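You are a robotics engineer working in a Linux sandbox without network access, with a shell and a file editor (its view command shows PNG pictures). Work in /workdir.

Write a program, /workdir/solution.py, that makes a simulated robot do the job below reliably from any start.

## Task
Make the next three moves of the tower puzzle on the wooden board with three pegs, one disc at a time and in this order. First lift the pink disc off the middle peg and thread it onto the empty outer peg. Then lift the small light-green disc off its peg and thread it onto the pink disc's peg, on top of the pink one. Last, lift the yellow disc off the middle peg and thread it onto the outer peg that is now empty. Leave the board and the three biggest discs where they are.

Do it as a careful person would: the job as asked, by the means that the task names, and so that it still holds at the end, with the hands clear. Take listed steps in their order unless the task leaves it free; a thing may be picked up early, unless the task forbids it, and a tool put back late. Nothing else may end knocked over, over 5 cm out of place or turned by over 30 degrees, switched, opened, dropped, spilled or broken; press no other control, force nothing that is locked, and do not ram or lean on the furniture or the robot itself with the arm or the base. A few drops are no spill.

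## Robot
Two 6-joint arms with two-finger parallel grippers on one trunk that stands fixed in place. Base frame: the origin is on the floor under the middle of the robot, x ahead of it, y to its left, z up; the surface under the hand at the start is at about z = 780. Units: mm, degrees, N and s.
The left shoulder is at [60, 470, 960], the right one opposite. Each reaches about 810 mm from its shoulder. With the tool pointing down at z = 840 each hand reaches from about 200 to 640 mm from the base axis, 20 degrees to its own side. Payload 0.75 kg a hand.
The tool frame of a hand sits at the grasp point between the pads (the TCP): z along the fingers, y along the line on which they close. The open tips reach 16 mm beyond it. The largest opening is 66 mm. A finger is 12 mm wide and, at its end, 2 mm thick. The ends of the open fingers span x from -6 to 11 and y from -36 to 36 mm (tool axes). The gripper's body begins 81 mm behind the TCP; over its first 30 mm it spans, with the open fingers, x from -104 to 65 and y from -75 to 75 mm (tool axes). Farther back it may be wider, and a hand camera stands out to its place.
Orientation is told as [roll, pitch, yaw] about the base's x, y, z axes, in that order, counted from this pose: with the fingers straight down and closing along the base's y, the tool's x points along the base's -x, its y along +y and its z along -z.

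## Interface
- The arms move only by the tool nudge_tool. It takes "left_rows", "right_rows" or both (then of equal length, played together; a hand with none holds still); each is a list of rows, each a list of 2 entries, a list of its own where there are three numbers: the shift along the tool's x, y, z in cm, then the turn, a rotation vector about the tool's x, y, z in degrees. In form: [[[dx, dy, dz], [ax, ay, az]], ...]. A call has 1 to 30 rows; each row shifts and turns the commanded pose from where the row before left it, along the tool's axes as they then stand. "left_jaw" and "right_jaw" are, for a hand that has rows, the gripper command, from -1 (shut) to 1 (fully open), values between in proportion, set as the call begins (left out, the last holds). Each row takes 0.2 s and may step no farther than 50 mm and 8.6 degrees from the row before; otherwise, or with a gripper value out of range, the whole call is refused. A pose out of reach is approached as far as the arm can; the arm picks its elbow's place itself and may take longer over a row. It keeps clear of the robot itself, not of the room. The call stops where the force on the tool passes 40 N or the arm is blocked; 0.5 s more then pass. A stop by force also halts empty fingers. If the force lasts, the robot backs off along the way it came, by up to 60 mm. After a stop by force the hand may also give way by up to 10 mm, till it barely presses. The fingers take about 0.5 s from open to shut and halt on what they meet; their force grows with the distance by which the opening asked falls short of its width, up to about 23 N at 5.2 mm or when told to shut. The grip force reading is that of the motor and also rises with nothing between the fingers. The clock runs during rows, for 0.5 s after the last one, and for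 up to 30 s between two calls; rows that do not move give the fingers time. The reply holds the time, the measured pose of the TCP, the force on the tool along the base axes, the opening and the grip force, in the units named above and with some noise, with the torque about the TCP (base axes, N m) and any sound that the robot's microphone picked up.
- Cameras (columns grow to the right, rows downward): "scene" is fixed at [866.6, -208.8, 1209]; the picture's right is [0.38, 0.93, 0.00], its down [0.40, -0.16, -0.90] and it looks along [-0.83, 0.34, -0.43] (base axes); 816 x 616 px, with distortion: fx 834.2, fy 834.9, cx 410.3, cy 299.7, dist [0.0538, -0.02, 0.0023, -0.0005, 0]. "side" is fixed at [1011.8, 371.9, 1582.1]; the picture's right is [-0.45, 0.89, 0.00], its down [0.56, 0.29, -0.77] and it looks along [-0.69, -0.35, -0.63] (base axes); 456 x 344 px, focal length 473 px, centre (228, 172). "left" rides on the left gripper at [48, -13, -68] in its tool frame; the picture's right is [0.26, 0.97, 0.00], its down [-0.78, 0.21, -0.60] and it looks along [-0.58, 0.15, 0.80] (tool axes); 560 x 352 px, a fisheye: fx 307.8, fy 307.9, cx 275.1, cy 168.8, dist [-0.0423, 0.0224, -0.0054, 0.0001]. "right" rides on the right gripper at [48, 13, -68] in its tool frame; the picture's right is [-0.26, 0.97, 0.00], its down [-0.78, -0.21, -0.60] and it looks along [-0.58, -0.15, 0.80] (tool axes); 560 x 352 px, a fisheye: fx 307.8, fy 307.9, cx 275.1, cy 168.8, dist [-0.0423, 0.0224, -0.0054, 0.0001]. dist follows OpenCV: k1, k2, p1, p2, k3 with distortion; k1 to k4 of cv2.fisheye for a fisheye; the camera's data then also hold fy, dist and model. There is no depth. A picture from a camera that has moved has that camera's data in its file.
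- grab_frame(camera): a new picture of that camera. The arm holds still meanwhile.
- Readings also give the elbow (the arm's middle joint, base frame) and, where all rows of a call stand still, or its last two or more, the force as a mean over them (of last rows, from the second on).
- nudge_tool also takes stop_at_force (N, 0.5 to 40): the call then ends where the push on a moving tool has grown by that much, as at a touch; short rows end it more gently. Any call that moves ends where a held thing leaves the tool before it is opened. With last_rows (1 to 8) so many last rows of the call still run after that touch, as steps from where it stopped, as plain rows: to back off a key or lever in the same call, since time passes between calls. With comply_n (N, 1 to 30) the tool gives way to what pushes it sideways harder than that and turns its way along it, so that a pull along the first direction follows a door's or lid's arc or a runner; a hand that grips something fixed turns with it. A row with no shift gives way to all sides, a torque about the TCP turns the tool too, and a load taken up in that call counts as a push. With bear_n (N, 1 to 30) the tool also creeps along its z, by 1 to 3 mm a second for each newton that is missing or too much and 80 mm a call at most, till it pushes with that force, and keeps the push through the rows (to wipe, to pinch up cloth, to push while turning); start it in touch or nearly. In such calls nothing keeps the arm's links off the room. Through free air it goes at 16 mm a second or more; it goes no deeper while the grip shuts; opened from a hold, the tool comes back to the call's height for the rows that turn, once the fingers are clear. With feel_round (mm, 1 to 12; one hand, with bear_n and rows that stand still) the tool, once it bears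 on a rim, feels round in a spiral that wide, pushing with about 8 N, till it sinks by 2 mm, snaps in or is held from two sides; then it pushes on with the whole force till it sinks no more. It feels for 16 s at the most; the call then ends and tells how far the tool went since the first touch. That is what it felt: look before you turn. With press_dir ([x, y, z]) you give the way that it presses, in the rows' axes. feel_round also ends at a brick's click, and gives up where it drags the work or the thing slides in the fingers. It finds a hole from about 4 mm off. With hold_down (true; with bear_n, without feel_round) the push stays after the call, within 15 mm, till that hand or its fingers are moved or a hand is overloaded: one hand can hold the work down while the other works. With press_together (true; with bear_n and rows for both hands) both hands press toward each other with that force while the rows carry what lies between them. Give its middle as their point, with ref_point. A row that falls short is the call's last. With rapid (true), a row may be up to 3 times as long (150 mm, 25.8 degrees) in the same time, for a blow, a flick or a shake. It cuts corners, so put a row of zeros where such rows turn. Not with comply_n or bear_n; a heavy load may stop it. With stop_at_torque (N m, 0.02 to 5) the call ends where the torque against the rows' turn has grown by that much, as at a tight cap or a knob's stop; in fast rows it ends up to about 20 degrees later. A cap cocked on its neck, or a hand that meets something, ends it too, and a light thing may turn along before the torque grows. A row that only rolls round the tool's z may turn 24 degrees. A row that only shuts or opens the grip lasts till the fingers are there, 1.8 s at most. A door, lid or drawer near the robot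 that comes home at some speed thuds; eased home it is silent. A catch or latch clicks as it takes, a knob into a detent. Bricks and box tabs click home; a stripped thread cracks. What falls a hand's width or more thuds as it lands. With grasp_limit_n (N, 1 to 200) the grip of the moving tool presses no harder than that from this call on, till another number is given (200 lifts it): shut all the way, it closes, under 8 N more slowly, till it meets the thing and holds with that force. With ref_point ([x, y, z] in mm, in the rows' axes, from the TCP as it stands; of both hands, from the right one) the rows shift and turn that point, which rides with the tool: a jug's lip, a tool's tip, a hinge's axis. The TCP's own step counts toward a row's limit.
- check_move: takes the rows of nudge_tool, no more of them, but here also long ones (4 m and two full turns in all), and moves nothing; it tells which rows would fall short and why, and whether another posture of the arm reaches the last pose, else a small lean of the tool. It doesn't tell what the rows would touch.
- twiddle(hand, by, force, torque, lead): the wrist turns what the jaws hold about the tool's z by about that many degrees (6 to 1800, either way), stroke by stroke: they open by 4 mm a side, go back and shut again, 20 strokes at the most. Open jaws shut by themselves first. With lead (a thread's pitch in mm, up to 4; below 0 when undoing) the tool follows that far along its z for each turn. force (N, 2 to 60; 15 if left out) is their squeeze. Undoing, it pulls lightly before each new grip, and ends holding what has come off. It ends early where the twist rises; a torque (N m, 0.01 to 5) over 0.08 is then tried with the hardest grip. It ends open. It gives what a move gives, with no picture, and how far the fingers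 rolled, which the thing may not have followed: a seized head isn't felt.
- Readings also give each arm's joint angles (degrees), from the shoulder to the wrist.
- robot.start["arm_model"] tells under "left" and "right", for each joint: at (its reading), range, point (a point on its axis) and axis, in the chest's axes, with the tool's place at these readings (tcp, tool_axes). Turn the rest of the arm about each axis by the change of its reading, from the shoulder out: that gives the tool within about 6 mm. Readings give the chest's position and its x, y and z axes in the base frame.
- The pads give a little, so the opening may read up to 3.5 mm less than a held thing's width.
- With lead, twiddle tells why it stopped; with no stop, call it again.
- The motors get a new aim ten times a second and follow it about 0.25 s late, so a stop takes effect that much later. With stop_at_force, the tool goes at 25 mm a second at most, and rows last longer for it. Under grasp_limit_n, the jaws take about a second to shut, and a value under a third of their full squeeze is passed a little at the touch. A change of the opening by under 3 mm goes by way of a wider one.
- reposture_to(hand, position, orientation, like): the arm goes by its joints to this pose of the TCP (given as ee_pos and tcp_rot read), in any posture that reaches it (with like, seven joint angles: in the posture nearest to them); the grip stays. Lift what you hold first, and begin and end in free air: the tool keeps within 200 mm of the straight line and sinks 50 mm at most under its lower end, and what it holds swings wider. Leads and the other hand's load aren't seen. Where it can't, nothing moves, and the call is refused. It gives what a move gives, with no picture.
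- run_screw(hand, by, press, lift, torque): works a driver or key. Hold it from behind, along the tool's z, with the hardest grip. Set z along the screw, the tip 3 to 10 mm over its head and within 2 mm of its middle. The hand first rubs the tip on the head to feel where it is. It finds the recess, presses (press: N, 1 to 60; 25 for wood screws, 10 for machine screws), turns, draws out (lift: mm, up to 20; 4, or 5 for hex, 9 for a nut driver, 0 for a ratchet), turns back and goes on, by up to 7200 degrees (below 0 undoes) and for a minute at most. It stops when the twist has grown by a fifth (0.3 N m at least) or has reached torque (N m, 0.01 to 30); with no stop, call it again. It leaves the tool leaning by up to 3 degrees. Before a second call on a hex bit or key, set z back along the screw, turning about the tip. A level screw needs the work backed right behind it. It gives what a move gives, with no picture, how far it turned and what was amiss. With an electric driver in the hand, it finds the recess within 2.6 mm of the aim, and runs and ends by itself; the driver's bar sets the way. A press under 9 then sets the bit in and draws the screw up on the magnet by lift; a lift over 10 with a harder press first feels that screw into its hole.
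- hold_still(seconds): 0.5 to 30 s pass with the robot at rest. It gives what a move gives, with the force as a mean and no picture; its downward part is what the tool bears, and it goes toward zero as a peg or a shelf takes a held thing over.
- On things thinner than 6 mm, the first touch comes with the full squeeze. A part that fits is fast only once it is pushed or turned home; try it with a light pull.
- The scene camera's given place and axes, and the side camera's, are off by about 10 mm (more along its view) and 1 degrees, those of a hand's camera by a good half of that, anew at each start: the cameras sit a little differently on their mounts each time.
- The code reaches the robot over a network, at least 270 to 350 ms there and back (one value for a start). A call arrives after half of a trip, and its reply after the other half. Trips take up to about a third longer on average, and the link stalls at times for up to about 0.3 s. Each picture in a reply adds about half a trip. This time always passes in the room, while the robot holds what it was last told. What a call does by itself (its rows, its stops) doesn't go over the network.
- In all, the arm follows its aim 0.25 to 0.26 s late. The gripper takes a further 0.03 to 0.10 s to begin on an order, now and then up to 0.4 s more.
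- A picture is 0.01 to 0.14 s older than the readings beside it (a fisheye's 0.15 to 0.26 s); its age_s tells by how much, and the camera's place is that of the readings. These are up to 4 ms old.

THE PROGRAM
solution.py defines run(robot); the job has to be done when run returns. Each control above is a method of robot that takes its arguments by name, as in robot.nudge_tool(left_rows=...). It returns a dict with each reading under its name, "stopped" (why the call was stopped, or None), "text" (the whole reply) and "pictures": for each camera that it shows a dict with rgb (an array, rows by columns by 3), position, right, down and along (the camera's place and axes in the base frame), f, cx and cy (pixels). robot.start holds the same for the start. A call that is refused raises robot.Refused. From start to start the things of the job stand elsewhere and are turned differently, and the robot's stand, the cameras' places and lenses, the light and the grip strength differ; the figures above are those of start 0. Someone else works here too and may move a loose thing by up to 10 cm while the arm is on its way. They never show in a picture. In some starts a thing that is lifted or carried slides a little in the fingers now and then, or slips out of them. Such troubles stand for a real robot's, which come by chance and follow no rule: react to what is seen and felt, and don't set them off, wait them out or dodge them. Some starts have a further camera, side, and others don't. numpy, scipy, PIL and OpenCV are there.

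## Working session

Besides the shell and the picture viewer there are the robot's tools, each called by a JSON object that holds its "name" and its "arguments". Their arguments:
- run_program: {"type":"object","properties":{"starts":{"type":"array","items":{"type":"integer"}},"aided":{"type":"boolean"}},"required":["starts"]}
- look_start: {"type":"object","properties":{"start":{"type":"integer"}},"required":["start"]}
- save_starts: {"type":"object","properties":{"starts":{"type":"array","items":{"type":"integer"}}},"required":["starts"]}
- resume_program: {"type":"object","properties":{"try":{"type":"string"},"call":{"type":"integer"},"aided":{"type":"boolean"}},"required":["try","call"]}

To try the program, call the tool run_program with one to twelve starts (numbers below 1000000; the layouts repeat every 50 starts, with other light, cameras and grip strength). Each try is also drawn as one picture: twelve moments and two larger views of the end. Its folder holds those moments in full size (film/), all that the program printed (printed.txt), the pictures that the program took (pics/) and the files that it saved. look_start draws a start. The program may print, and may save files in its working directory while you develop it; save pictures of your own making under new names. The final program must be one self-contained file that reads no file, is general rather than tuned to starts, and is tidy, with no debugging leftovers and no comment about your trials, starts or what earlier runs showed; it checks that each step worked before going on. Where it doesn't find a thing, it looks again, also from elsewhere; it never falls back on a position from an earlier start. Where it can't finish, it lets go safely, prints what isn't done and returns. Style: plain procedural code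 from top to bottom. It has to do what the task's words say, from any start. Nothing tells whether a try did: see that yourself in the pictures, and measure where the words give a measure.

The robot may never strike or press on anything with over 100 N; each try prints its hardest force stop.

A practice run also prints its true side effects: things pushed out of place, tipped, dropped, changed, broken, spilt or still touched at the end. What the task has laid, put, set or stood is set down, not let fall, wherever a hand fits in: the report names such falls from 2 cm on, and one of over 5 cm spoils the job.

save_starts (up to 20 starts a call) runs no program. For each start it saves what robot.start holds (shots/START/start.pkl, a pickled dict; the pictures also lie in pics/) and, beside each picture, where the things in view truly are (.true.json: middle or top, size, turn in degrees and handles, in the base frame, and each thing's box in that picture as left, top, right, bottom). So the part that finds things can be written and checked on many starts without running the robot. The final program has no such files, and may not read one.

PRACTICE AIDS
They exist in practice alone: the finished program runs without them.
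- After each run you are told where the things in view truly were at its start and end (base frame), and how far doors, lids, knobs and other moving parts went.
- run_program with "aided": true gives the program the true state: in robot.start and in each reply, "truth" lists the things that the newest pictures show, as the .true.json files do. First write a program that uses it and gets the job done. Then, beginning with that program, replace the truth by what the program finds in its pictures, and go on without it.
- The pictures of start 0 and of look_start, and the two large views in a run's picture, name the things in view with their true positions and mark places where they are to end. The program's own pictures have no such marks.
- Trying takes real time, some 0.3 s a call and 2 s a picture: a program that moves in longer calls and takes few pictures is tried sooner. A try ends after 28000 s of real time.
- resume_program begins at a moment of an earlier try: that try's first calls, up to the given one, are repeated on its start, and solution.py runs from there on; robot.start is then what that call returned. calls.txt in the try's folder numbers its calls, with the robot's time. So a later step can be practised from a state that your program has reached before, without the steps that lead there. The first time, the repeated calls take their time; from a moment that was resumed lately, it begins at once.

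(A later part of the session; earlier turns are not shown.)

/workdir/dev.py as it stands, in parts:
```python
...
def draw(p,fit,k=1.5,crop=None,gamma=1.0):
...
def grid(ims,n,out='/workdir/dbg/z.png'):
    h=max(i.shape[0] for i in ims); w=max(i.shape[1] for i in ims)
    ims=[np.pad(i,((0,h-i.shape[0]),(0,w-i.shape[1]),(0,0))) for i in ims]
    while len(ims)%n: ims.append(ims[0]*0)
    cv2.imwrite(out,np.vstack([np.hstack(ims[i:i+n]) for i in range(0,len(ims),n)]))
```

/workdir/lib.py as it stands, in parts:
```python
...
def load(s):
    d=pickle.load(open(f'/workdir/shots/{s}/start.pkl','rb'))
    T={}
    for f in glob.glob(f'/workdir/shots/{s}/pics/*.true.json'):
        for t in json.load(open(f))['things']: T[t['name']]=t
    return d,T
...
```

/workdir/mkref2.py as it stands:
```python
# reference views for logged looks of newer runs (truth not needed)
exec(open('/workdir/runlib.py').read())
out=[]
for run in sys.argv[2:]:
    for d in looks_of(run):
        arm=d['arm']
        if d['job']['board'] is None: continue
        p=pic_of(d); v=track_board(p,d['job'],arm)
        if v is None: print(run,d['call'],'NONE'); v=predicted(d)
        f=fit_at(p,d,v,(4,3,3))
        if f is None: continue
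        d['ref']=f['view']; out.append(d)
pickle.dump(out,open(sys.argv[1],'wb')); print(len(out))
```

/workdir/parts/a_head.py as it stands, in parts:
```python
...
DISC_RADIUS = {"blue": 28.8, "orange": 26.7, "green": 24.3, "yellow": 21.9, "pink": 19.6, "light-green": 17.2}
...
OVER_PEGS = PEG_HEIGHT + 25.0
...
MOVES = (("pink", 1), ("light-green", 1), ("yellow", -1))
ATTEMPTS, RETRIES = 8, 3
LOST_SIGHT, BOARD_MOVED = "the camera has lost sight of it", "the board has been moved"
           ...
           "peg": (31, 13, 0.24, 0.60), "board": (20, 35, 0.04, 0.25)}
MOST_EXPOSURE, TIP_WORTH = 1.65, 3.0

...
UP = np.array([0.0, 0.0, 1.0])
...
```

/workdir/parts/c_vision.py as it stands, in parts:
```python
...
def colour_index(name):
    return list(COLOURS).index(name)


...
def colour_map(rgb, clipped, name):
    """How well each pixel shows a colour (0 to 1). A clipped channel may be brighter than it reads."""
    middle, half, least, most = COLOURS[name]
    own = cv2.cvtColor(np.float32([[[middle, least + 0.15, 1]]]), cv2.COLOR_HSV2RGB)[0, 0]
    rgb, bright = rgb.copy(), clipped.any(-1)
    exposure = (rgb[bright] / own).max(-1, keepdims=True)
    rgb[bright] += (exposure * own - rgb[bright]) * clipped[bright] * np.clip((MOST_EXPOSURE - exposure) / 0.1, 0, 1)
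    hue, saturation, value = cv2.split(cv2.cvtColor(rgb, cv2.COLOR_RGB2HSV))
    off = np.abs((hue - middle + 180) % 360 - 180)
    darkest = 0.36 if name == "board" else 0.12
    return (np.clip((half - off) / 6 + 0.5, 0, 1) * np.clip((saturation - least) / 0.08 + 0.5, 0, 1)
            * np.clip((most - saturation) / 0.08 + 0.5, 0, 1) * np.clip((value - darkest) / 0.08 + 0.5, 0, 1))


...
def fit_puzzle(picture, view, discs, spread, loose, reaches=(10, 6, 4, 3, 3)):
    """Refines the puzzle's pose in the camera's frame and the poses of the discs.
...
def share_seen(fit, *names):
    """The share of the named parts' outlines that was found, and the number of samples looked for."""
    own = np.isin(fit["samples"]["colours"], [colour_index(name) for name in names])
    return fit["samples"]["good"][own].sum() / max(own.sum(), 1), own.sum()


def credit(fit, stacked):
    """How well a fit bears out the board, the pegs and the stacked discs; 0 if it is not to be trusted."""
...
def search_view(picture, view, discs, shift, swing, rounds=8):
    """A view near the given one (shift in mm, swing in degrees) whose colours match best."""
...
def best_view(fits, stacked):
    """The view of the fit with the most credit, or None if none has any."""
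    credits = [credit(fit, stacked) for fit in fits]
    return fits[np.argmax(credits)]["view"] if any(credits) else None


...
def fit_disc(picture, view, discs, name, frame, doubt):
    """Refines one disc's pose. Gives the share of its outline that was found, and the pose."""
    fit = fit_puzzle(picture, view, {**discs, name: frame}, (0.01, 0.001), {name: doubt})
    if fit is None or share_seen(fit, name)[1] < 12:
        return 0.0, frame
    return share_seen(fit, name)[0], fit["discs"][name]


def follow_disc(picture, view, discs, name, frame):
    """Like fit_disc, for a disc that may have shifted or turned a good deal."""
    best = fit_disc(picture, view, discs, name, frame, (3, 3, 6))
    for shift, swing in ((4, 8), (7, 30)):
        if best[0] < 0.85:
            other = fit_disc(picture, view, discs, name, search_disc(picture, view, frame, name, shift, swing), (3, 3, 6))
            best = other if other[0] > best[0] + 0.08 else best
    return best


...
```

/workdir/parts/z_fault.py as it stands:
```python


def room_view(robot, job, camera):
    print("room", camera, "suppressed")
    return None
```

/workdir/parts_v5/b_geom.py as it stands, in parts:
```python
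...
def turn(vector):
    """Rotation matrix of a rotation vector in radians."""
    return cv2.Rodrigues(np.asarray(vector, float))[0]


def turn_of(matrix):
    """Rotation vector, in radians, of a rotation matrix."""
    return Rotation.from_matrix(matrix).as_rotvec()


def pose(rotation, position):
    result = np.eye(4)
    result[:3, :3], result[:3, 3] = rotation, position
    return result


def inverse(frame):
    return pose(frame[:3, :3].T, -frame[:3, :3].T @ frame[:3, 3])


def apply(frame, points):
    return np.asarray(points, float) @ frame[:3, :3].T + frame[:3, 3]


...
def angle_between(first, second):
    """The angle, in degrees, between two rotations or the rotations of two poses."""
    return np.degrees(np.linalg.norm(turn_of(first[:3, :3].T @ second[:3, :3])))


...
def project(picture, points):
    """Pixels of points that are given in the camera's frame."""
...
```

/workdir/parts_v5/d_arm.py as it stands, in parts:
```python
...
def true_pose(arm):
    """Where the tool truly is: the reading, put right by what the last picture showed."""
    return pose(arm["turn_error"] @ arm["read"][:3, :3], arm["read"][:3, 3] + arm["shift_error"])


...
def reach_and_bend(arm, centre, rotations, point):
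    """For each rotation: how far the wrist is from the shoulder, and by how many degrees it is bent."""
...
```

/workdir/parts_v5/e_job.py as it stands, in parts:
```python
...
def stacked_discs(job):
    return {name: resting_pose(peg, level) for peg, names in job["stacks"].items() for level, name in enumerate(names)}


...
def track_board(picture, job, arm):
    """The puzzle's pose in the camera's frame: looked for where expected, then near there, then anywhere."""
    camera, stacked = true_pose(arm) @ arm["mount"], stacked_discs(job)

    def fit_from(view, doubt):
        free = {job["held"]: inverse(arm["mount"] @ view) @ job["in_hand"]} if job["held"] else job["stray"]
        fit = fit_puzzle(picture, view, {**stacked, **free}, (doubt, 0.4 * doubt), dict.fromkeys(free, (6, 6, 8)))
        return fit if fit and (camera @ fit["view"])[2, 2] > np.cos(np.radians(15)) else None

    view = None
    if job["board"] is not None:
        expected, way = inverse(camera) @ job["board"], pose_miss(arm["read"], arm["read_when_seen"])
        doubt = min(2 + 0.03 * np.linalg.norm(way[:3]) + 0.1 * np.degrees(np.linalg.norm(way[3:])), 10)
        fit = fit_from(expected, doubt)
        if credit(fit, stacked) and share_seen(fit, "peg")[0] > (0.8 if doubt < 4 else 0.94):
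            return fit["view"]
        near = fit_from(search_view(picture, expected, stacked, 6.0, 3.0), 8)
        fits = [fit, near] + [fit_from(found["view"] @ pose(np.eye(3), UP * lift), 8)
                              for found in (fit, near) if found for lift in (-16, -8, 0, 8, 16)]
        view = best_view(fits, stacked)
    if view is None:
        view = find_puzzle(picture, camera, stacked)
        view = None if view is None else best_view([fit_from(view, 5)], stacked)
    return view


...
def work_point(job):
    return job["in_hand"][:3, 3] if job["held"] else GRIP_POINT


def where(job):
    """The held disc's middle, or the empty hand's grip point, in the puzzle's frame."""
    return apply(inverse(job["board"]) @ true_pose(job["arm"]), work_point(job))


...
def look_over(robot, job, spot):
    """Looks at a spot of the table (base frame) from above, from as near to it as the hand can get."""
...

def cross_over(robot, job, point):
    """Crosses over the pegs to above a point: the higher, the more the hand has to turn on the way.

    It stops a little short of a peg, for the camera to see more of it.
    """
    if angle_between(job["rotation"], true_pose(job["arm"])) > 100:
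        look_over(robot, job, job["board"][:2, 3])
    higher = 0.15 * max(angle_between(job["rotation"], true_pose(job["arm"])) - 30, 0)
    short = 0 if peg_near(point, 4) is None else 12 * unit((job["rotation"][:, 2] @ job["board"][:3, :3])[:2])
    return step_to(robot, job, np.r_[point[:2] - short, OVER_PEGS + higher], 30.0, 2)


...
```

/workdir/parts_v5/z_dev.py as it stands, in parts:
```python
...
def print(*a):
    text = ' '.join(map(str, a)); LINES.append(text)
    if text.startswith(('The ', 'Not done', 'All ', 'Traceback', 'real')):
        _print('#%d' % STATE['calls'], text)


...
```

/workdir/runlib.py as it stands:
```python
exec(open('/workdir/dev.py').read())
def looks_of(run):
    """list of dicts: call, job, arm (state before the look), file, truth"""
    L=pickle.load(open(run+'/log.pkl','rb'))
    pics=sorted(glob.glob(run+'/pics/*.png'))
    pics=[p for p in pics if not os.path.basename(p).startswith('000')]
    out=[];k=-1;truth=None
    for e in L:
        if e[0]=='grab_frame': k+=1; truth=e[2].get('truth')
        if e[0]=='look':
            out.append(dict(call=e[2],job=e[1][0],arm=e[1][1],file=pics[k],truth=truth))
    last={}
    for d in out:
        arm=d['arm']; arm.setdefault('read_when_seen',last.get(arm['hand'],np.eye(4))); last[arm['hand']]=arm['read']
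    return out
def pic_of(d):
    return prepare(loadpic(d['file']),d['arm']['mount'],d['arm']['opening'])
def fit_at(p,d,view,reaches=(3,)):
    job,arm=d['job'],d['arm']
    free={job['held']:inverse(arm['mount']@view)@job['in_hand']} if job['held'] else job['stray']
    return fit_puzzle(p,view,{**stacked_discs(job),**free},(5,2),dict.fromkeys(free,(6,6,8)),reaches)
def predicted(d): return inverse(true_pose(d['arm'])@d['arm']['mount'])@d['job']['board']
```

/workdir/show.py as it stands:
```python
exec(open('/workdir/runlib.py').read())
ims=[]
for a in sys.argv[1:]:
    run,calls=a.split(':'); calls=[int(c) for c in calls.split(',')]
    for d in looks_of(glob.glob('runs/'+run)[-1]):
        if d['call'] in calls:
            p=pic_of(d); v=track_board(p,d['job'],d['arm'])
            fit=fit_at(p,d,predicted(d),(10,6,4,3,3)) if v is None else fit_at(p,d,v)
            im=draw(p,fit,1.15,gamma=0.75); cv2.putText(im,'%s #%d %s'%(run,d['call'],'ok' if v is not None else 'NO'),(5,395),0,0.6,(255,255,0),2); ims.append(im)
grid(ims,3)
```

```bash
cd /workdir && rm parts/z_fault.py; awk '/PLAN pick yellow/{f=1} f' runs/024_start3036/trace.txt | cut -c1-210 | head -62
```

```text
PLAN pick yellow right 6.2 lean 50 heading -0 roll 0 board [ 421.9 -172.8] err -0.8 [2. 1. 0.]
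jaw 53.8 -> 54.2 0.1 t 190.7
go [-12.   -0.1 158.6] [ 1.  -0.1 -0.5] 
  #127 n1 q1.00 p1.00/120 at[-11.4  -0.8 155.5] d[-0.4 -0.6 -2.6] 
go [  0.    0.  113.5] [ 1.1 -2.8  0.7] 
  #129 n1 q1.00 p1.00/232 at[  1.2  -3.  114.4] d[ 0.2 -0.2  0.2] 
go [ 0.   0.  71.6] [ 0.7 -1.3 -0.6] 
  #131 n1 q0.99 p1.00/245 at[ 0.7 -2.4 70.8] d[-0.  -1.  -0.1] 
go [ 0.   0.  85.6] [-0.8 -1.  -0.2] 
go [ 0.   0.  65.6] [ 0.7 -0.3  1.2] 
go [ 0.   0.  54.1] [ 0.1 -0.6 -0.5] 
  #137 n1 q0.96 p1.00/193 at[ 0.1 -1.2 53.6] d[-0.1 -0.6  0.1] 
jaw 0.0 -> 43.0 8.4 t 211.8
  #139 n1 q0.98 p1.00/196 at[ 0.2 -0.7 53.6] d[0.4 0.1 0.1] D0.97 tilt[ 0. -0.] hand[ 3.9 -0.1 10.4] w43.0  Y(420,-177,846)/0
go [ 0.   0.  59.6] [-0.1  1.4 -1. ] 
go [ 0.   0.  83.4] [ 0.9 -1.   1.1] 
  #142 n1 q0.99 p1.00/250 at[ 0.9 -0.4 84.9] d[-0.1  0.6  0.3] D1.00 tilt[ 0.  -0.3] hand[ 3.8 -0.1 10.3] w43.0  Y(421,-177,877)/0
go [  0.    0.  109.2] [-1.3  0.1 -0.3] 
  #144 n1 q0.99 p1.00/227 at[ -1.4   0.2 108.8] d[-0.1  0.1 -0.1] D0.98 tilt[-0.3 -0.4] hand[ 3.8 -0.1 10.3] w43.0  Y(418,-176,901)/1
go [  0.    0.  133.3] [-1.3  0.1  0.3] 
  #146 n1 q1.00 p1.00/170 at[ -1.4   0.3 133.3] d[ 0.1  0.2 -0.4] D1.00 tilt[ 0.  -0.3] hand[ 3.8 -0.1 10.2] w43.0  Y(419,-176,926)/0
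go [  0.    0.  157.8] [ 0.4  1.3 -1.1] 
  #148 n1 q1.00 p1.00/105 at[  0.3   2.1 157.3] d[-0.2  0.8  0.6] D1.00 tilt[-0.1 -0.4] hand[ 3.8 -0.1 10.3] w43.0  Y(420,-174,950)/1
PLAN put 5.2 lean 50 heading 60 roll -0
go [ -6.  -78.4 162.2] [ 3.2 31.2  3.9] it fell short
  #150 n1 q1.00 p1.00/69 at[  1.4 -46.8 170.7] d[4.8 0.7 4.7] D0.99 tilt[-0.5 -0.5] hand[4.3 0.1 9.8] w43.0  Y(420,-223,963)/1
The yellow disc: the arm was stopped (it fell short).
PLAN put 5.2 lean 51 heading 60 roll -1
go [ -6.  -78.4 157.8] [ 5.9 28.4 17.6] it fell short
  #152 n1 q0.99 p1.00/58 at[  0.4 -50.9 175.4] d[ 0.7 -0.8  0.1] D0.99 tilt[-0.8 -0.5] hand[4.4 0.2 9.7] w43.0  Y(419,-227,968)/2
The yellow disc: the arm was stopped (it fell short).
PLAN put 5.2 lean 51 heading 60 roll -0
go [ -6.  -78.4 157.8] [ 3.8 23.3 22. ] it fell short
  #154 n1 q1.00 p1.00/51 at[ -1.5 -55.6 179.9] d[ 0.7 -0.4  0.1] D1.00 tilt[-1.2 -0.9] hand[4.4 0.2 9.6] w43.0  Y(416,-231,972)/2
The yellow disc: the arm was stopped (it fell short).
PLAN put 5.1 lean 51 heading 60 roll -0
go [ -6.  -78.4 157.8] [-1.3  0.3  0.9] 
  #157 n1 q0.89 p1.00/136 at[ -3.2 -77.5 157.8] d[ 2.9 -0.   0.2] D0.79 tilt[2.1 3.6] hand[ 4.6 -0.6 11.3] w43.0  Y(412,-254,951)/0
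PLAN put 5.0 lean 55 heading 60 roll -0
go [  0.  -68.  146.8] [-0.  -1.5 -0.7] 
  #159 n1 q0.89 p0.98/145 at[  1.2 -69.1 145.7] d[ 0.3 -0.4 -0.2] D0.71 tilt[-0.4  0.6] hand[ 4.2 -1.  12.4] w43.0  Y(415,-247,939)/4
go [  0.  -68.  146.8] [ 0.2 -0.   3.4] 
  #161 n1 q0.92 p1.00/139 at[ -0.1 -67.7 149.9] d[-0.3  0.1 -0.3] D0.71 tilt[-0.6 -0.1] hand[ 4.1 -0.8 12.5] w43.0  Y(414,-246,944)/4
go [  0.  -68.  124.8] [0.9 0.1 1.9] 
  #163 n1 q0.96 p0.97/137 at[ -0.6 -70.  128.1] d[ 0.2 -0.6 -0.6] D0.92 tilt[-16.1 -20.7] hand[3.7 0.  9.7] w42.7  Y(416,-246,920)/27
The yellow disc: it has turned in the fingers.
go [  0.  -68.   14.1] [-0.3 -0.2 -2.6] 
jaw 53.8 -> 54.2 0.0 t 254.3
jaw 66.0 -> 66.1 0.0 t 259.4
  #170 n1 q0.98 p0.95/114 at[-105.7    3.4  177.3] d[-10.1   2.8  -2.1]  P(424,-110,800)/0 S(424,-111,815)/0 Y(416,-245,800)/0 W(421,-178,852)/0-93.0
All three moves are made.
real time 371
```

```bash
cd /workdir && awk '/PLAN pick yellow/{f=1} f' runs/024_start3053/trace.txt | cut -c1-210 | sed -n '1,3p;18,62p'
```

```text
PLAN pick yellow left 15.2 lean 35 heading -0 roll 0 board [264.6  82.5] err -4.5 [-0.9  1.9  4.1]
PLAN pick yellow right 16.4 lean 45 heading 5 roll 0 board [264.6  82.5] err -0.5 [-1.8 -1.8 -0.5]
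jaw 53.8 -> 54.0 0.1 t 177.4
  #139 n1 q0.99 p1.00/232 at[-0.7 -0.9 84.1] d[-0.6 -1.2  0.4] D1.00 tilt[-0.1  0.6] hand[ 2.4  0.1 10.2] w43.1  Y(258,76,876)/1
go [  0.    0.  108.7] [-0.2 -0.5 -0.6] 
  #141 n1 q0.99 p0.99/220 at[ -0.7  -0.9 108. ] d[-0.3 -0.3 -0.1] D0.99 tilt[-0.4  0.7] hand[ 2.5  0.1 10.1] w43.1  Y(258,76,900)/1
go [  0.    0.  132.9] [-0.9  0.4  0.4] 
  #143 n1 q0.99 p0.99/186 at[ -1.2  -0.3 133. ] d[-0.3 -0.7 -0.4] D0.98 tilt[-0.  1.] hand[ 2.5  0.1 10.1] w43.1  Y(258,76,925)/1
go [  0.    0.  157.8] [ 0.1  0.1 -0.1] 
  #145 n1 q1.00 p0.99/130 at[ -0.3  -0.4 157.8] d[-0.4 -0.5  0.1] D0.99 tilt[-0.2  1. ] hand[ 2.4  0.1 10.2] w43.1  Y(259,76,950)/1
PLAN put 15.5 lean 31 heading 55 roll 1
go [ -6.5 -78.1 161.6] [ 1.4 -4.8 -0.2] it fell short
  #147 n1 q0.89 p1.00/74 at[  1.1 -84.  160.4] d[ 6.1 -1.3 -1. ] D1.00 tilt[1.9 3.4] hand[ 2.2  0.1 10.3] w43.1  Y(255,-8,953)/4
The yellow disc: the arm was stopped (it fell short).
PLAN put 20.0 lean 31 heading 10 roll 0
go [-11.8 -70.4 159.8] [-0.1  0.4 -0.8] 
  #150 n1 q0.96 p1.00/161 at[-14.7 -70.  159.2] d[-2.8 -0.1  0.1] D1.00 tilt[4.2 0.9] hand[ 2.3  0.2 10.2] w43.1  Y(240,7,951)/4
PLAN put 21.2 lean 31 heading 10 roll 1
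go [  0.  -68.  146.8] [ 0.4 -0.9 -1. ] 
  #152 n1 q0.96 p0.99/173 at[  1.1 -67.7 145.5] d[ 0.6  1.1 -0.3] D1.00 tilt[3.8 0.6] hand[ 2.3  0.2 10.3] w43.1  Y(256,9,938)/4
go [  0.  -68.  146.8] [ 0.1 -0.1 -2.3] 
  #154 n1 q0.96 p1.00/172 at[ -0.2 -68.4 144.9] d[-0.2 -0.2  0.3] D1.00 tilt[4.  0.5] hand[ 2.3  0.1 10.2] w43.1  Y(254,8,937)/4
go [  0.  -68.  124.8] [-0.7  0.1  0.8] 
  #156 n1 q0.96 p0.99/174 at[ -0.5 -67.3 124.2] d[ 0.2  0.7 -1.4] D1.00 tilt[4.5 0.8] hand[ 2.3  0.1 10.2] w43.1  Y(254,9,915)/4
go [  0.  -68.   97.6] [-1.   1.3  1.1] 
  #158 n1 q0.96 p1.00/194 at[ -0.7 -66.5  99.6] d[0.2 0.2 1. ] D0.99 tilt[3.  0.8] hand[ 2.2  0.2 10.3] w43.1  Y(254,10,892)/3
go [  0.  -68.   72.3] [ 0.5  0.2 -0.6] 
  #160 n1 q0.96 p0.97/190 at[  0.9 -66.9  71.9] d[0.4 0.9 0.1] D0.99 tilt[3.1 0.6] hand[ 2.3  0.1 10.3] w43.1  Y(256,9,864)/3
go [  0.  -68.   44.8] [-1.2 -1.6  0.8] 
  #162 n1 q0.88 p0.99/121 at[ -1.3 -69.5  45.8] d[-0.1  0.1  0.2] D0.91 tilt[3.7 0.6] hand[ 2.2  0.1 10.3] w43.1  Y(254,7,837)/3 W(259,77,852)/0-93.0
go [  0.  -68.   17.6] [-0.9  0.4 -1.1] 
  #164 n1 q0.67 p1.00/70 at[ -1.5 -67.5  16.4] d[-0.5  0.2  0. ] D0.91 tilt[2.9 0.1] hand[ 2.3  0.  10.4] w43.1  Y(255,10,808)/3
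go [  0.  -68.    8.6] [-0.2  0.3  1. ] 
  #166 NOBOARD n17 q0.49 p0.59/97 at[  0.4 -67.2   9.6] d[0. 0. 0.] D0.88 tilt[3.9 0.7] hand[ 1.7  0.3 10.7] w43.1  Y(256,10,802)/3
  #167 NOBOARD n17 q0.52 p0.69/97 at[  0.3 -67.2   9.6] d[0. 0. 0.] D0.85 tilt[3.8 0.8] hand[ 1.7  0.4 10.7] w43.1  Y(256,9,802)/2 W(259,76,852)/0-93.0
The yellow disc: the camera has lost sight of it.
  #170 n1 q0.84 p1.00/40 at[-90.4  -6.9 191.4] d[-1.8 -3.5  3.8] D0.98 tilt[17.   1.5] hand[ 2.4  0.1 10.1] w43.1  P(264,143,800)/0 S(263,143,815)/0 Y(165,70,981)/16 W(259,75,852)/0-93.0
PLAN put 11.2 lean 26 heading 20 roll 2
go [-11.  -72.9 157.8] [2.  0.8 0.1] 
  #173 n1 q0.96 p1.00/144 at[ -7.7 -69.  155.7] d[ 1.2  3.  -2.2] D1.00 tilt[2.9 2.2] hand[ 2.3  0.1 10.2] w43.1  Y(247,5,946)/3
PLAN put 10.9 lean 26 heading 20 roll 2
go [  0.  -68.  146.8] [ 0.9  1.4 -2. ] 
  #175 n1 q0.97 p0.99/152 at[  0.9 -66.2 144.8] d[0.  0.3 0. ] D1.00 tilt[3.5 1.1] hand[ 2.2  0.1 10.2] w43.1  Y(256,8,935)/3
go [  0.  -68.  146.8] [0.6 0.3 2.4] 
  #177 n1 q0.97 p1.00/154 at[  0.5 -67.9 149. ] d[-0.1 -0.2 -0.2] D1.00 tilt[3.6 1.2] hand[ 2.3  0.1 10.2] w43.1  Y(256,6,940)/3
go [  0.  -68.  124.8] [ 1.   1.  -0.9] 
  #179 n1 q0.99 p1.00/141 at[  1.2 -66.6 123.7] d[ 0.1  0.3 -0.2] D1.00 tilt[4. 1.] hand[ 2.3  0.1 10.2] w43.1  Y(257,8,914)/4
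go [  0.  -68.   97.2] [ 0.7 -0.2 -0.5] 
```

```bash
cd /workdir && cat > t9.py <<'E'
exec(open('/workdir/runlib.py').read())
L=[e for e in pickle.load(open(sys.argv[1]+'/log.pkl','rb')) if e[0]!='look']
for c in map(int,sys.argv[2].split(',')):
    n,kw,r=L[c-1]
    if n!='nudge_tool': print(c,n); continue
    h='left' if 'left_rows' in kw else 'right'
    print(c,len(kw[h+'_rows']),'rows t',r['clock'],r[h+'_joint angles'],r['stopped'],[k for k in r if not k.startswith(('left','right','chest'))])
    print('   ',[l for l in r['text'].split('\n') if not l.startswith(('clock','left','right','chest','taken'))])
E
python3 t9.py runs/024_start3036 147,149,151,153,155,156,158; python3 t9.py runs/024_start3053 144,146,148,149; python3 show.py 024_start3053:162,164,166 024_start3036:157,159,163
```

```text
147 5 rows t 224.5 [56.7, 10.1, 0.0, 112.0, -64.9, 47.5, 97.8] None ['stopped', 'text', 'clock', 'truth']
    []
149 12 rows t 228.2 [35.6, -5.8, 0.0, 129.7, -15.3, 5.7, 12.1] None ['stopped', 'text', 'clock', 'truth']
    []
151 6 rows t 230.4 [34.7, -6.9, 0.0, 130.2, 0.5, 5.7, -4.9] None ['stopped', 'text', 'clock', 'truth']
    []
153 6 rows t 232.5 [33.7, -8.3, 0.0, 131.0, 14.6, 5.9, -19.8] None ['stopped', 'text', 'clock', 'truth']
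    []
155 6 rows t 235.7 [17.6, -4.4, 0.0, 130.3, 68.0, 31.6, -97.4] None ['stopped', 'text', 'clock', 'truth']
    []
156 3 rows t 237.2 [18.2, -4.3, 0.0, 130.1, 68.8, 31.6, -97.3] None ['stopped', 'text', 'clock', 'truth']
    []
158 5 rows t 240.2 [18.0, -1.3, 0.0, 132.0, 83.4, 32.0, -112.8] None ['stopped', 'text', 'clock', 'truth']
    []
144 6 rows t 208.6 [78.2, 11.8, 0.0, 100.8, -40.2, 63.1, 91.1] None ['stopped', 'text', 'clock', 'truth']
    []
146 12 rows t 212.5 [77.3, 57.0, 0.0, 20.8, -29.8, 120.0, 117.3] None ['stopped', 'text', 'clock', 'truth']
    []
148 10 rows t 216.0 [80.8, 28.9, 0.0, 73.9, -32.8, 81.0, 94.4] None ['stopped', 'text', 'clock', 'truth']
    []
149 3 rows t 217.4 [81.0, 28.1, 0.0, 73.5, -33.1, 80.6, 93.8] None ['stopped', 'text', 'clock', 'truth']
    []
```

View /workdir/dbg/z.png

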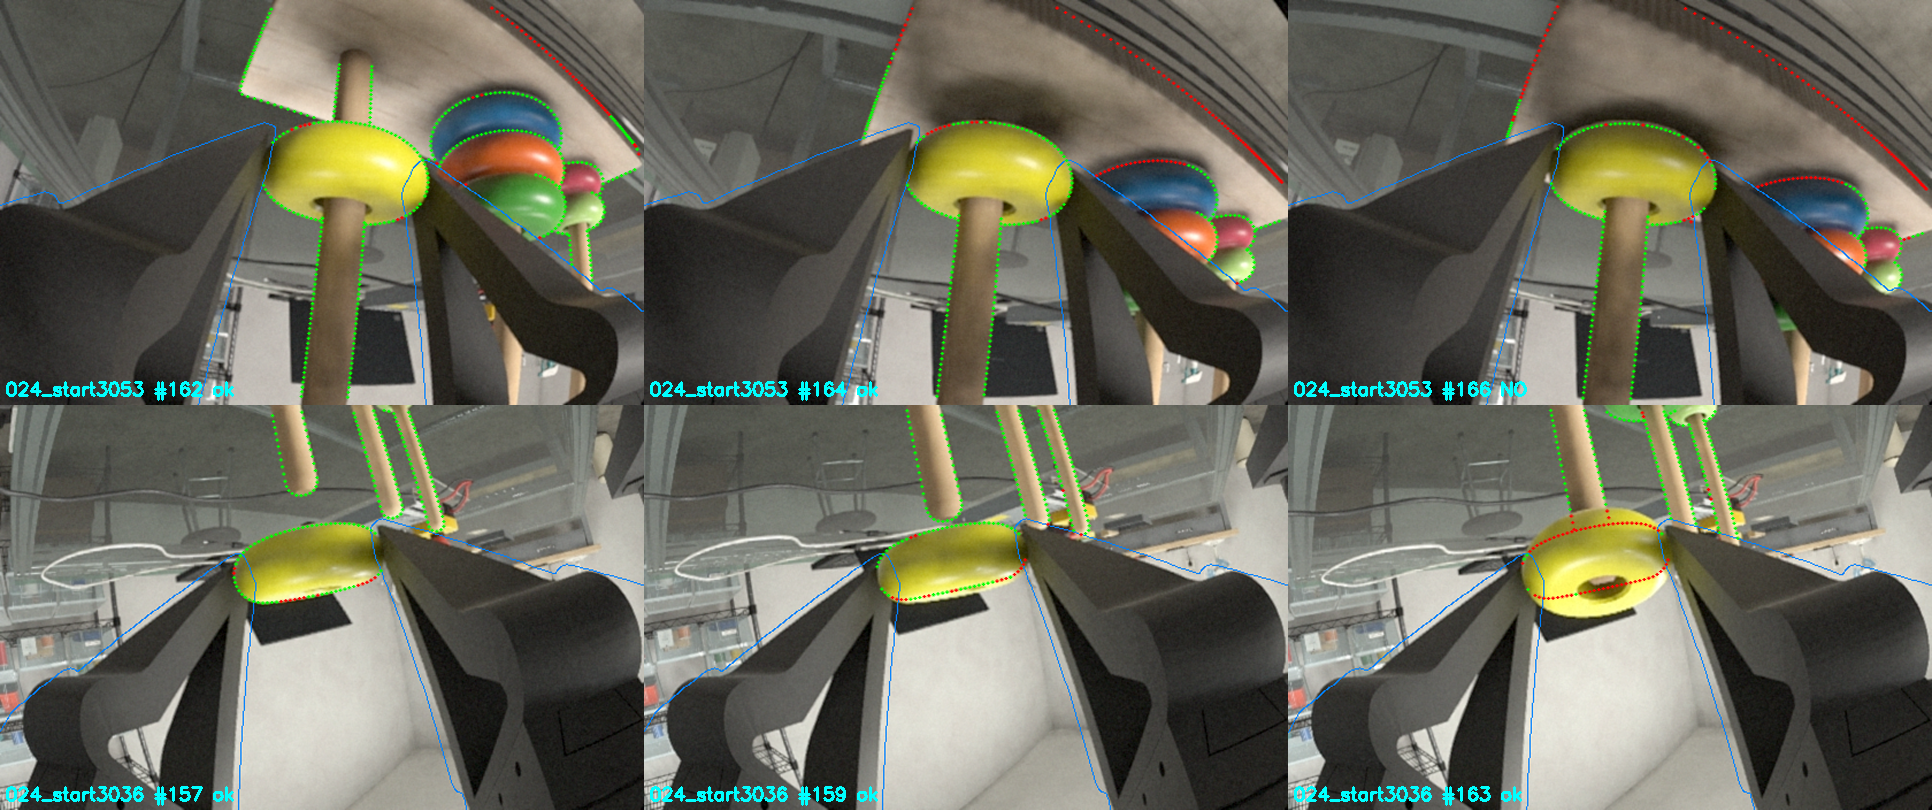

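```bash
cd /workdir && cat > t10.py <<'E'
exec(open('/workdir/runlib.py').read())
ims=[]
for a in sys.argv[1:]:
    run,calls=a.split(':'); calls=[int(c) for c in calls.split(',')]; old=None
    for d in looks_of(glob.glob('runs/'+run)[-1]):
        if d['call'] in calls:
            p=pic_of(d); job,arm=d['job'],d['arm']; v=track_board(p,job,arm); old=job['in_hand'] if old is None else old
            T=arm['mount']@v; h=job['held']; out=[]
            for doubt in ((0.2,0.2,0.3),(3,3,6)):
                f=fit_puzzle(p,v,{**stacked_discs(job),h:inverse(T)@old},(0.01,0.001),{h:doubt}); out.append((share_seen(f,h)[0].round(2),(T@f['discs'][h])[:3,3]))
                c=project(p,apply(inverse(arm['mount']),old[:3,3])); k=3.4; x,y=(c*k).astype(int)
                ims.append(draw(p,f,k)[max(y-190,0):y+190,x-310:x+310])
            print(run,d['call'],old[:3,3],out)
grid(ims[0::2]+ims[1::2],len(ims)//2)
E
python3 t10.py 024_start3036:157,159 023_start3080:146
```

```text
024_start3036 157 [4.4  0.2  9.65] [(np.float64(0.81), array([4.48, 0.16, 9.66])), (np.float64(0.67), array([ 4.31, -0.48, 11.36]))]
024_start3036 159 [4.4  0.2  9.65] [(np.float64(0.73), array([4.51, 0.11, 9.69])), (np.float64(0.73), array([ 4.32, -0.78, 12.14]))]
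023_start3080 146 [ 5.25 -0.09 11.83] [(np.float64(0.86), array([ 5.25, -0.08, 11.82])), (np.float64(0.68), array([ 5.59, -0.46, 12.77]))]
```

View /workdir/dbg/z.png

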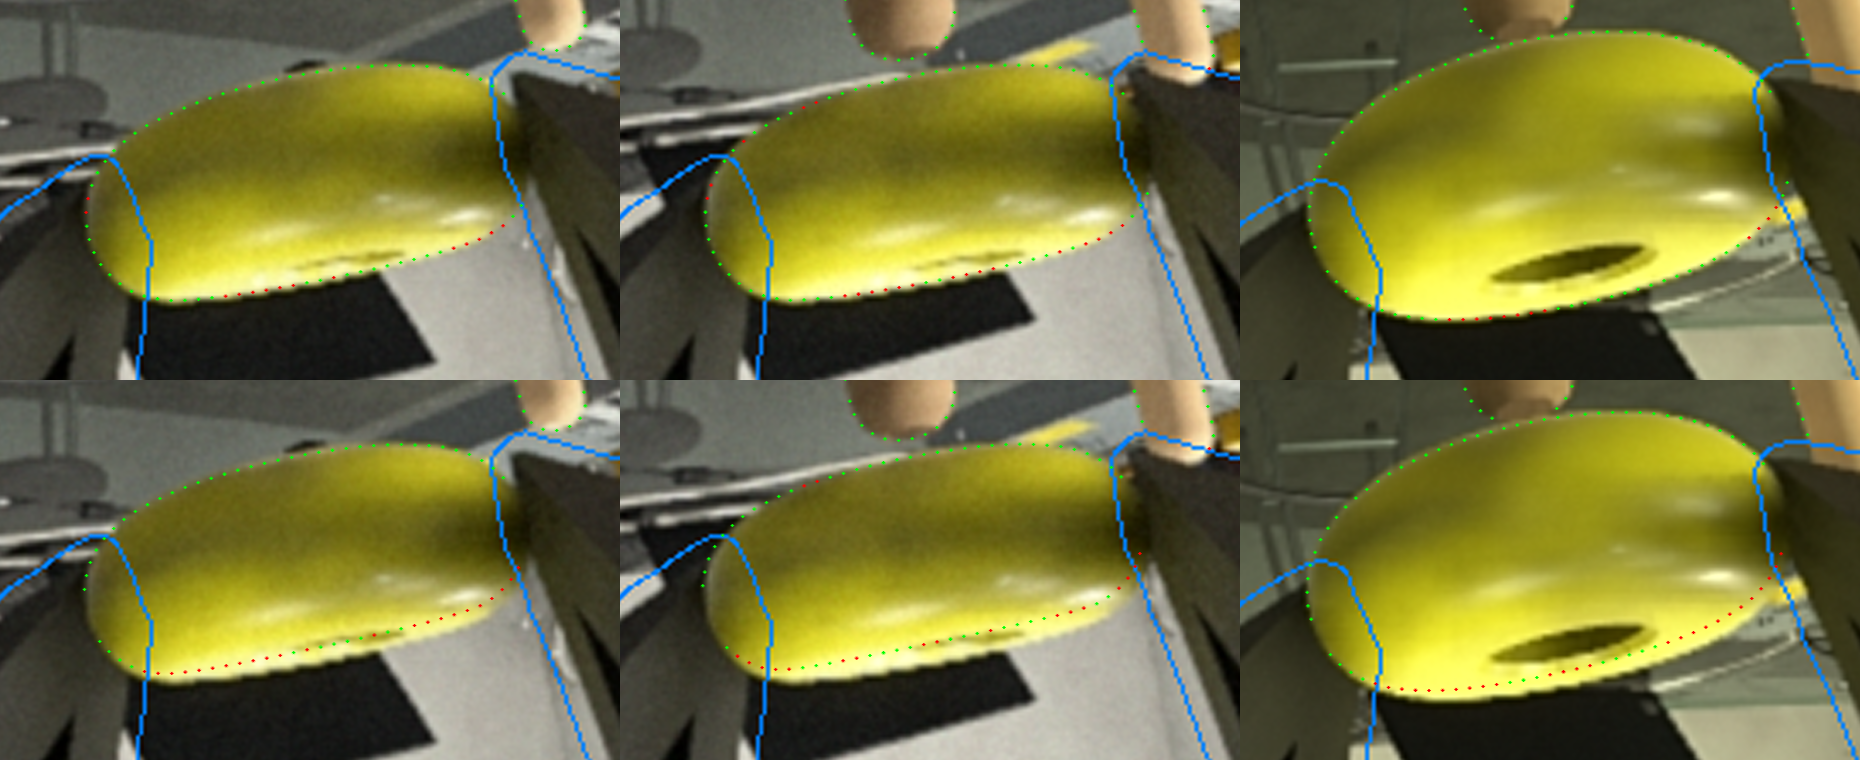

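```bash
cd /workdir && rm -rf parts_v6 && cp -r parts parts_v6 && (python3 mkref2.py refs023.pkl runs/023* & python3 mkref2.py refs024.pkl runs/024* ; wait) 2>&1 | tail -5
cat > evalheld.py <<'E'
exec(open('/workdir/runlib.py').read())
if sys.argv[1]!='parts':
    exec(compile(''.join(open(f).read() for f in sorted(glob.glob(sys.argv[1]+'/[a-y]_*.py'))),'p','exec'))
for a in sys.argv[3:]: exec(a)
R=sum([pickle.load(open('refs%s.pkl'%n,'rb')) for n in sys.argv[2].split(',')],[])
import collections
G=collections.defaultdict(list)
for d in R:
    if d['job']['held']: G[(d['file'].split('/')[1].split('start')[1],d['job']['held'])].append(d)
S=collections.defaultdict(list); J=collections.defaultdict(list); odd=[]
for key,ds in G.items():
    cur=ds[0]['job']['in_hand']
    for i,d in enumerate(ds):
        p=pic_of(d); T=d['arm']['mount']@d['ref']
        s,f=follow_disc(p,d['ref'],stacked_discs(d['job']),key[1],inverse(T)@cur); new=T@f
        j=np.linalg.norm(new[:3,3]-cur[:3,3]); a=np.degrees(np.arccos(min(1,abs(new[:3,2]@cur[:3,2]))))
        S[key[1]].append(s)
        if i: 
            J[key[1]].append(j)
            if j>1.0 or a>5 or s<0.75: odd.append('%s%s#%d s%.2f j%.1f a%.0f'%(key[0],key[1][0],d['call'],s,j,a))
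        if s>0.7: cur=new
for k in S: print(sys.argv[1],k,len(S[k]),'share',np.percentile(S[k],[0,2,10,50]).round(2),'jump',np.percentile(J[k],[50,90,98,100]).round(1))
print(len(odd),' | '.join(odd))
E
python3 - <<'E'
f='/workdir/parts/c_vision.py'; s=open(f).read()
s=s.replace('''    darkest = 0.36 if name == "board" else 0.12
    return''','''    darkest = 0.36 if name == "board" else 0.12
    if name in DISC_RADIUS:
        least = least * (1 - GLARE * np.clip((value - 0.8) / 0.15, 0, 1))
    return''')
open(f,'w').write(s)
f='/workdir/parts/a_head.py'; s=open(f).read()
s=s.replace('MOST_EXPOSURE, TIP_WORTH = 1.65, 3.0','MOST_EXPOSURE, GLARE, TIP_WORTH = 1.65, 0.5, 3.0'); open(f,'w').write(s)
E
(python3 evalheld.py parts_v6 017,023,024 > dbg/a.txt & python3 evalheld.py parts 017,023,024 > dbg/b.txt; wait); cat dbg/a.txt dbg/b.txt
```

```text
runs/024_start3053 166 NONE
runs/024_start3053 167 NONE
282
801
parts_v6 pink 373 share [0.87 0.89 0.93 0.98] jump [0.1 0.4 0.7 1. ]
parts_v6 light-green 452 share [0.81 0.88 0.91 0.98] jump [0.2 0.6 1.1 1.9]
parts_v6 yellow 409 share [0.7  0.82 0.87 0.98] jump [0.1 0.4 0.8 3.2]
29 1104l#88 s1.00 j0.6 a9 | 1416l#102 s0.98 j0.6 a7 | 1416l#112 s0.98 j0.4 a6 | 1517l#96 s0.98 j0.3 a15 | 1619l#75 s0.98 j1.1 a2 | 1619l#77 s0.98 j0.8 a8 | 1619l#102 s1.00 j1.5 a1 | 1722l#100 s0.98 j0.7 a7 | 1722l#102 s0.96 j1.6 a1 | 3003l#83 s0.97 j1.9 a11 | 3003y#141 s0.98 j0.8 a7 | 3004l#101 s1.00 j0.5 a6 | 3004l#113 s1.00 j0.4 a6 | 3009l#101 s0.96 j1.1 a1 | 3009l#105 s0.89 j1.1 a1 | 3009y#145 s0.92 j0.1 a5 | 3027l#77 s0.83 j1.8 a3 | 3030l#100 s1.00 j0.4 a12 | 3087l#97 s0.97 j1.0 a1 | 3091l#103 s0.91 j1.1 a2 | 3095l#74 s0.96 j1.1 a2 | 3036y#157 s0.70 j1.7 a2 | 3036y#159 s0.73 j2.6 a4 | 3036y#161 s0.76 j1.0 a1 | 3036y#163 s0.91 j3.2 a27 | 3053l#85 s1.00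 j1.2 a3 | 3083l#111 s0.95 j1.1 a1 | 3093l#95 s0.98 j0.7 a7 | 3093y#150 s1.00 j0.1 a6
parts pink 373 share [0.87 0.89 0.93 0.98] jump [0.1 0.4 0.7 1. ]
parts light-green 452 share [0.81 0.88 0.91 0.98] jump [0.2 0.5 1.  1.9]
parts yellow 409 share [0.68 0.83 0.89 0.99] jump [0.1 0.4 0.8 1.3]
27 1104l#88 s1.00 j0.6 a9 | 1309y#155 s0.68 j1.3 a3 | 1416l#102 s0.98 j0.6 a7 | 1416l#112 s0.98 j0.4 a6 | 1517l#96 s0.98 j0.4 a15 | 1619l#75 s0.98 j1.1 a2 | 1619l#77 s0.98 j0.8 a8 | 1619l#102 s0.97 j1.6 a1 | 1722l#100 s0.98 j0.7 a7 | 1722l#102 s1.00 j1.7 a2 | 1823l#110 s1.00 j1.0 a1 | 3003l#83 s0.98 j1.9 a11 | 3003y#141 s0.98 j0.8 a7 | 3004l#101 s1.00 j0.5 a6 | 3004l#113 s1.00 j0.5 a6 | 3007y#161 s0.76 j1.3 a3 | 3009y#145 s0.92 j0.1 a5 | 3027l#77 s0.83 j1.8 a3 | 3030l#100 s1.00 j0.4 a12 | 3087l#97 s0.97 j1.0 a1 | 3091l#103 s0.91 j1.0 a2 | 3095l#74 s0.96 j1.1 a2 | 3036y#163 s0.95 j0.7 a22 | 3053l#85 s1.00 j1.2 a3 | 3083l#111 s0.95 j1.1 a1 | 3093l#95 s0.98 j0.7 a7 | 3093y#150 s1.00 j0.1 a6
```

```bash
cd /workdir && python3 - <<'E'
f='/workdir/parts/c_vision.py'; s=open(f).read()
s=s.replace('''    """Like fit_disc, for a disc that may have shifted or turned a good deal."""
    best = fit_disc(picture, view, discs, name, frame, (3, 3, 6))
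''','''    """Like fit_disc, for a disc that may have shifted or turned a good deal. In doubt, it has not."""
    best = fit_disc(picture, view, discs, name, frame, (3, 3, 6))
    if best[0] < 0.9:
        unmoved = fit_disc(picture, view, discs, name, frame, (0.2, 0.2, 0.3))
        best = best if best[0] > unmoved[0] + 0.05 else unmoved
''')
open(f,'w').write(s)
E
python3 evalheld.py parts 017,023,024 > dbg/b.txt &
cat > t11.py <<'E'
exec(open('/workdir/runlib.py').read())
R=sum([pickle.load(open('refs%s.pkl'%n,'rb')) for n in ('016','017','023','024')],[])
rows=[]
for d in R:
    z=apply(inverse(d['arm']['mount']@d['ref']),work_point(d['job']))[2]
    if z>30: continue
    p=pic_of(d); f=fit_at(p,d,d['ref'],(6,4,3)); s=f['samples']; st=stacked_discs(d['job'])
    own=np.isin(s['colours'],[colour_index(n) for n in ('board','peg',*st)])
    rows.append((s['good'][own].mean(),np.average(s['good'][own],weights=np.minimum(s['worth'][own],1)),d['file'].split('/')[1][9:],d['call'],[(round(float(a),2),int(b)) for a,b in (share_seen(f,'board'),share_seen(f,'peg'),share_seen(f,*st))]))
for r in sorted(rows)[:14]: print('%.2f %.2f'%r[:2],*r[2:])
print(len(rows))
E
python3 t11.py; wait; cat dbg/b.txt
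```

```text
0.51 0.63 3053 167 [(0.1, 101), (0.97, 69), (0.68, 62)]
0.53 0.65 3053 166 [(0.13, 102), (1.0, 69), (0.68, 62)]
0.61 0.72 3003 151 [(0.17, 80), (0.96, 103), (0.38, 8)]
0.62 0.70 3053 164 [(0.29, 103), (1.0, 70), (0.71, 72)]
0.62 0.74 3003 153 [(0.18, 79), (0.97, 105), (0.44, 9)]
0.63 0.73 3053 82 [(0.33, 103), (0.99, 79), (0.77, 13)]
0.64 0.66 3053 189 [(0.58, 137), (0.96, 67), (0.08, 24)]
0.65 0.75 3053 76 [(0.18, 97), (1.0, 88), (0.83, 92)]
0.67 0.72 3 69 [(0.42, 67), (0.91, 79), (0.62, 56)]
0.67 0.77 10 158 [(0.38, 112), (0.95, 82), (0.93, 41)]
0.68 0.77 3053 78 [(0.29, 107), (1.0, 87), (0.85, 84)]
0.68 0.71 3053 187 [(0.62, 122), (0.95, 73), (0.43, 46)]
0.68 0.78 3053 80 [(0.28, 104), (0.99, 82), (0.89, 87)]
0.69 0.68 3053 191 [(0.7, 131), (0.96, 70), (0.06, 33)]
332
parts pink 373 share [0.85 0.9  0.93 0.98] jump [0.1 0.4 0.7 1. ]
parts light-green 452 share [0.78 0.88 0.92 0.98] jump [0.2 0.5 1.  1.9]
parts yellow 409 share [0.74 0.83 0.9  0.99] jump [0.1 0.3 0.7 1.1]
26 1104l#88 s1.00 j0.6 a9 | 1309y#158 s0.74 j0.3 a0 | 1416l#102 s0.98 j0.6 a7 | 1416l#112 s0.98 j0.4 a6 | 1517l#96 s0.98 j0.4 a15 | 1619l#75 s0.98 j1.1 a2 | 1619l#77 s0.98 j0.8 a8 | 1619l#102 s1.00 j1.5 a1 | 1722l#100 s0.98 j0.7 a7 | 1722l#102 s1.00 j1.6 a2 | 1823l#110 s1.00 j1.0 a1 | 3003l#83 s0.98 j1.9 a11 | 3003y#141 s0.98 j0.8 a7 | 3004l#101 s1.00 j0.5 a6 | 3004l#113 s0.96 j0.4 a6 | 3009y#145 s0.92 j0.1 a5 | 3030l#100 s1.00 j0.4 a12 | 3087l#97 s0.97 j1.0 a1 | 3091l#103 s0.91 j1.1 a2 | 3095l#74 s0.96 j1.1 a2 | 3036y#163 s0.95 j0.7 a22 | 3053l#85 s1.00 j1.2 a3 | 3053y#170 s0.98 j1.1 a4 | 3083l#111 s0.95 j1.1 a1 | 3093l#95 s0.98 j0.7 a7 | 3093y#150 s1.00 j0.1 a6
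```

```bash
cd /workdir && python3 - <<'E'
f='/workdir/parts/e_job.py'; s=open(f).read()
old=s[s.index('        fit = fit_from(expected, doubt)'):s.index('    if view is None:\n        view = find_puzzle')]
new='''        fit = fit_from(expected, doubt)
        peg_share, peg_count = share_seen(fit, "peg") if fit else (0, 0)
        if credit(fit, stacked) and peg_share > (0.8 if doubt < 4 else 0.94):
            return fit["view"]
        near = fit_from(search_view(picture, expected, stacked, 6.0, 3.0), 8)
        fits = [fit, near] + [fit_from(found["view"] @ pose(np.eye(3), UP * lift), 8)
                              for found in (fit, near) if found for lift in (-16, -8, 0, 8, 16)]
        view = best_view(fits, stacked)
        # In the hand's shadow only the pegs may show; after a short step that is enough.
        if view is None and doubt < 4 and peg_share > 0.9 and peg_count > 40:
            return fit["view"]
'''
s=s.replace(old,new)
old=s[s.index('def cross_over('):s.index('    higher = 0.15')]
new='''def least_bend(job, goal):
    """The least bend of the wrist, in degrees, on the straight way to a point of the puzzle's frame."""
    now = true_pose(job["arm"])[:3, :3]
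    rotations = np.array([turn(way) @ now for way in np.linspace(np.zeros(3), turn_of(job["rotation"] @ now.T), 16)])
    centres = apply(job["board"], np.linspace(where(job), goal, 16))
    return reach_and_bend(job["arm"], centres, rotations, work_point(job))[1].min()


def cross_over(robot, job, point):
    """Crosses over the pegs to above a point: the higher, the more the hand has to turn on the way.

    A wide turn, or one that would straighten the wrist, goes by way of a look from above. The hand
    stops a little short of a peg, for the camera to see more of it.
    """
    if angle_between(job["rotation"], true_pose(job["arm"])) > 100 or least_bend(job, np.r_[point[:2], OVER_PEGS]) < 12:
        look_over(robot, job, job["board"][:2, 3])
'''
s=s.replace(old,new); open(f,'w').write(s)
f='/workdir/parts/a_head.py'; s=open(f).read()
s=s.replace('ATTEMPTS, RETRIES = 8, 3','ATTEMPTS, RETRIES = 8, 5'); open(f,'w').write(s)
E
cat > t12.py <<'E'
exec(open('/workdir/runlib.py').read())
# least bend of every logged crossing (state at the look before, rotation and place at the look after)
rows=[]
for run in sorted(glob.glob('runs/01[67]*')+glob.glob('runs/02[34]*')):
    Ls=looks_of(run)
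    for a,b in zip(Ls,Ls[1:]):
        if 'rotation' not in b['job'] or b['job']['rotation'] is None or a['arm']['hand']!=b['arm']['hand'] or a['job']['board'] is None: continue
        jb={**b['job'],'arm':b['arm']}
        if angle_between(a['arm']['read'],b['arm']['read'])<8 or where(jb)[2]<150 or angle_between(jb['rotation'],true_pose(b['arm']))>12: continue
        ja={**b['job'],'arm':{**b['arm'],'read':a['arm']['read']}}
        rows.append((least_bend(ja,where(jb)),run[9:],b['call'],a['arm']['joints'][3:5].round(),b['arm']['joints'][3:5].round()))
rows.sort(key=lambda r:r[0]); print(len(rows))
for r in rows[:12]: print('%.1f'%r[0],*r[1:])
E
python3 t12.py; python3 show.py 024_start3053:166,167; python3 - <<'E'
exec(open('/workdir/runlib.py').read())
for d in looks_of('runs/024_start3053'):
    if d['call'] in (164,166,167):
        v=track_board(pic_of(d),d['job'],d['arm']); print(d['call'],None if v is None else apply(inverse(d['arm']['mount']@v),work_point(d['job'])))
print(d['arm']['range'])
E
```

```text
209
5.9 start3036 157 [15.  6.] [69. 32.]
13.6 start3030 148 [-51.  43.] [54. 32.]
14.0 start3080 144 [-51.  47.] [56. 33.]
26.5 start2 145 [-60.  49.] [-67.  27.]
26.8 start3027 140 [-55.  47.] [-57.  27.]
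27.3 start2127 136 [-63.  48.] [-70.  27.]
27.7 start3083 151 [-59.  50.] [-66.  28.]
27.8 start21 140 [-53.  48.] [-54.  28.]
27.9 start3030 92 [-66.  28.] [-56.  58.]
28.2 start3030 62 [-9. 66.] [-69.  28.]
29.1 start3093 36 [-57.  61.] [-65.  29.]
29.2 start3080 93 [-66.  29.] [-55.  59.]
164 [ -1.51 -67.4   16.51]
166 [  0.21 -67.25   9.54]
167 [  1.48 -67.03   9.21]
[[-175.  175.]
 [-104.   70.]
 [   2.  178.]
 [-175.  175.]
 [-105.  126.]
 [-175.  175.]]
```

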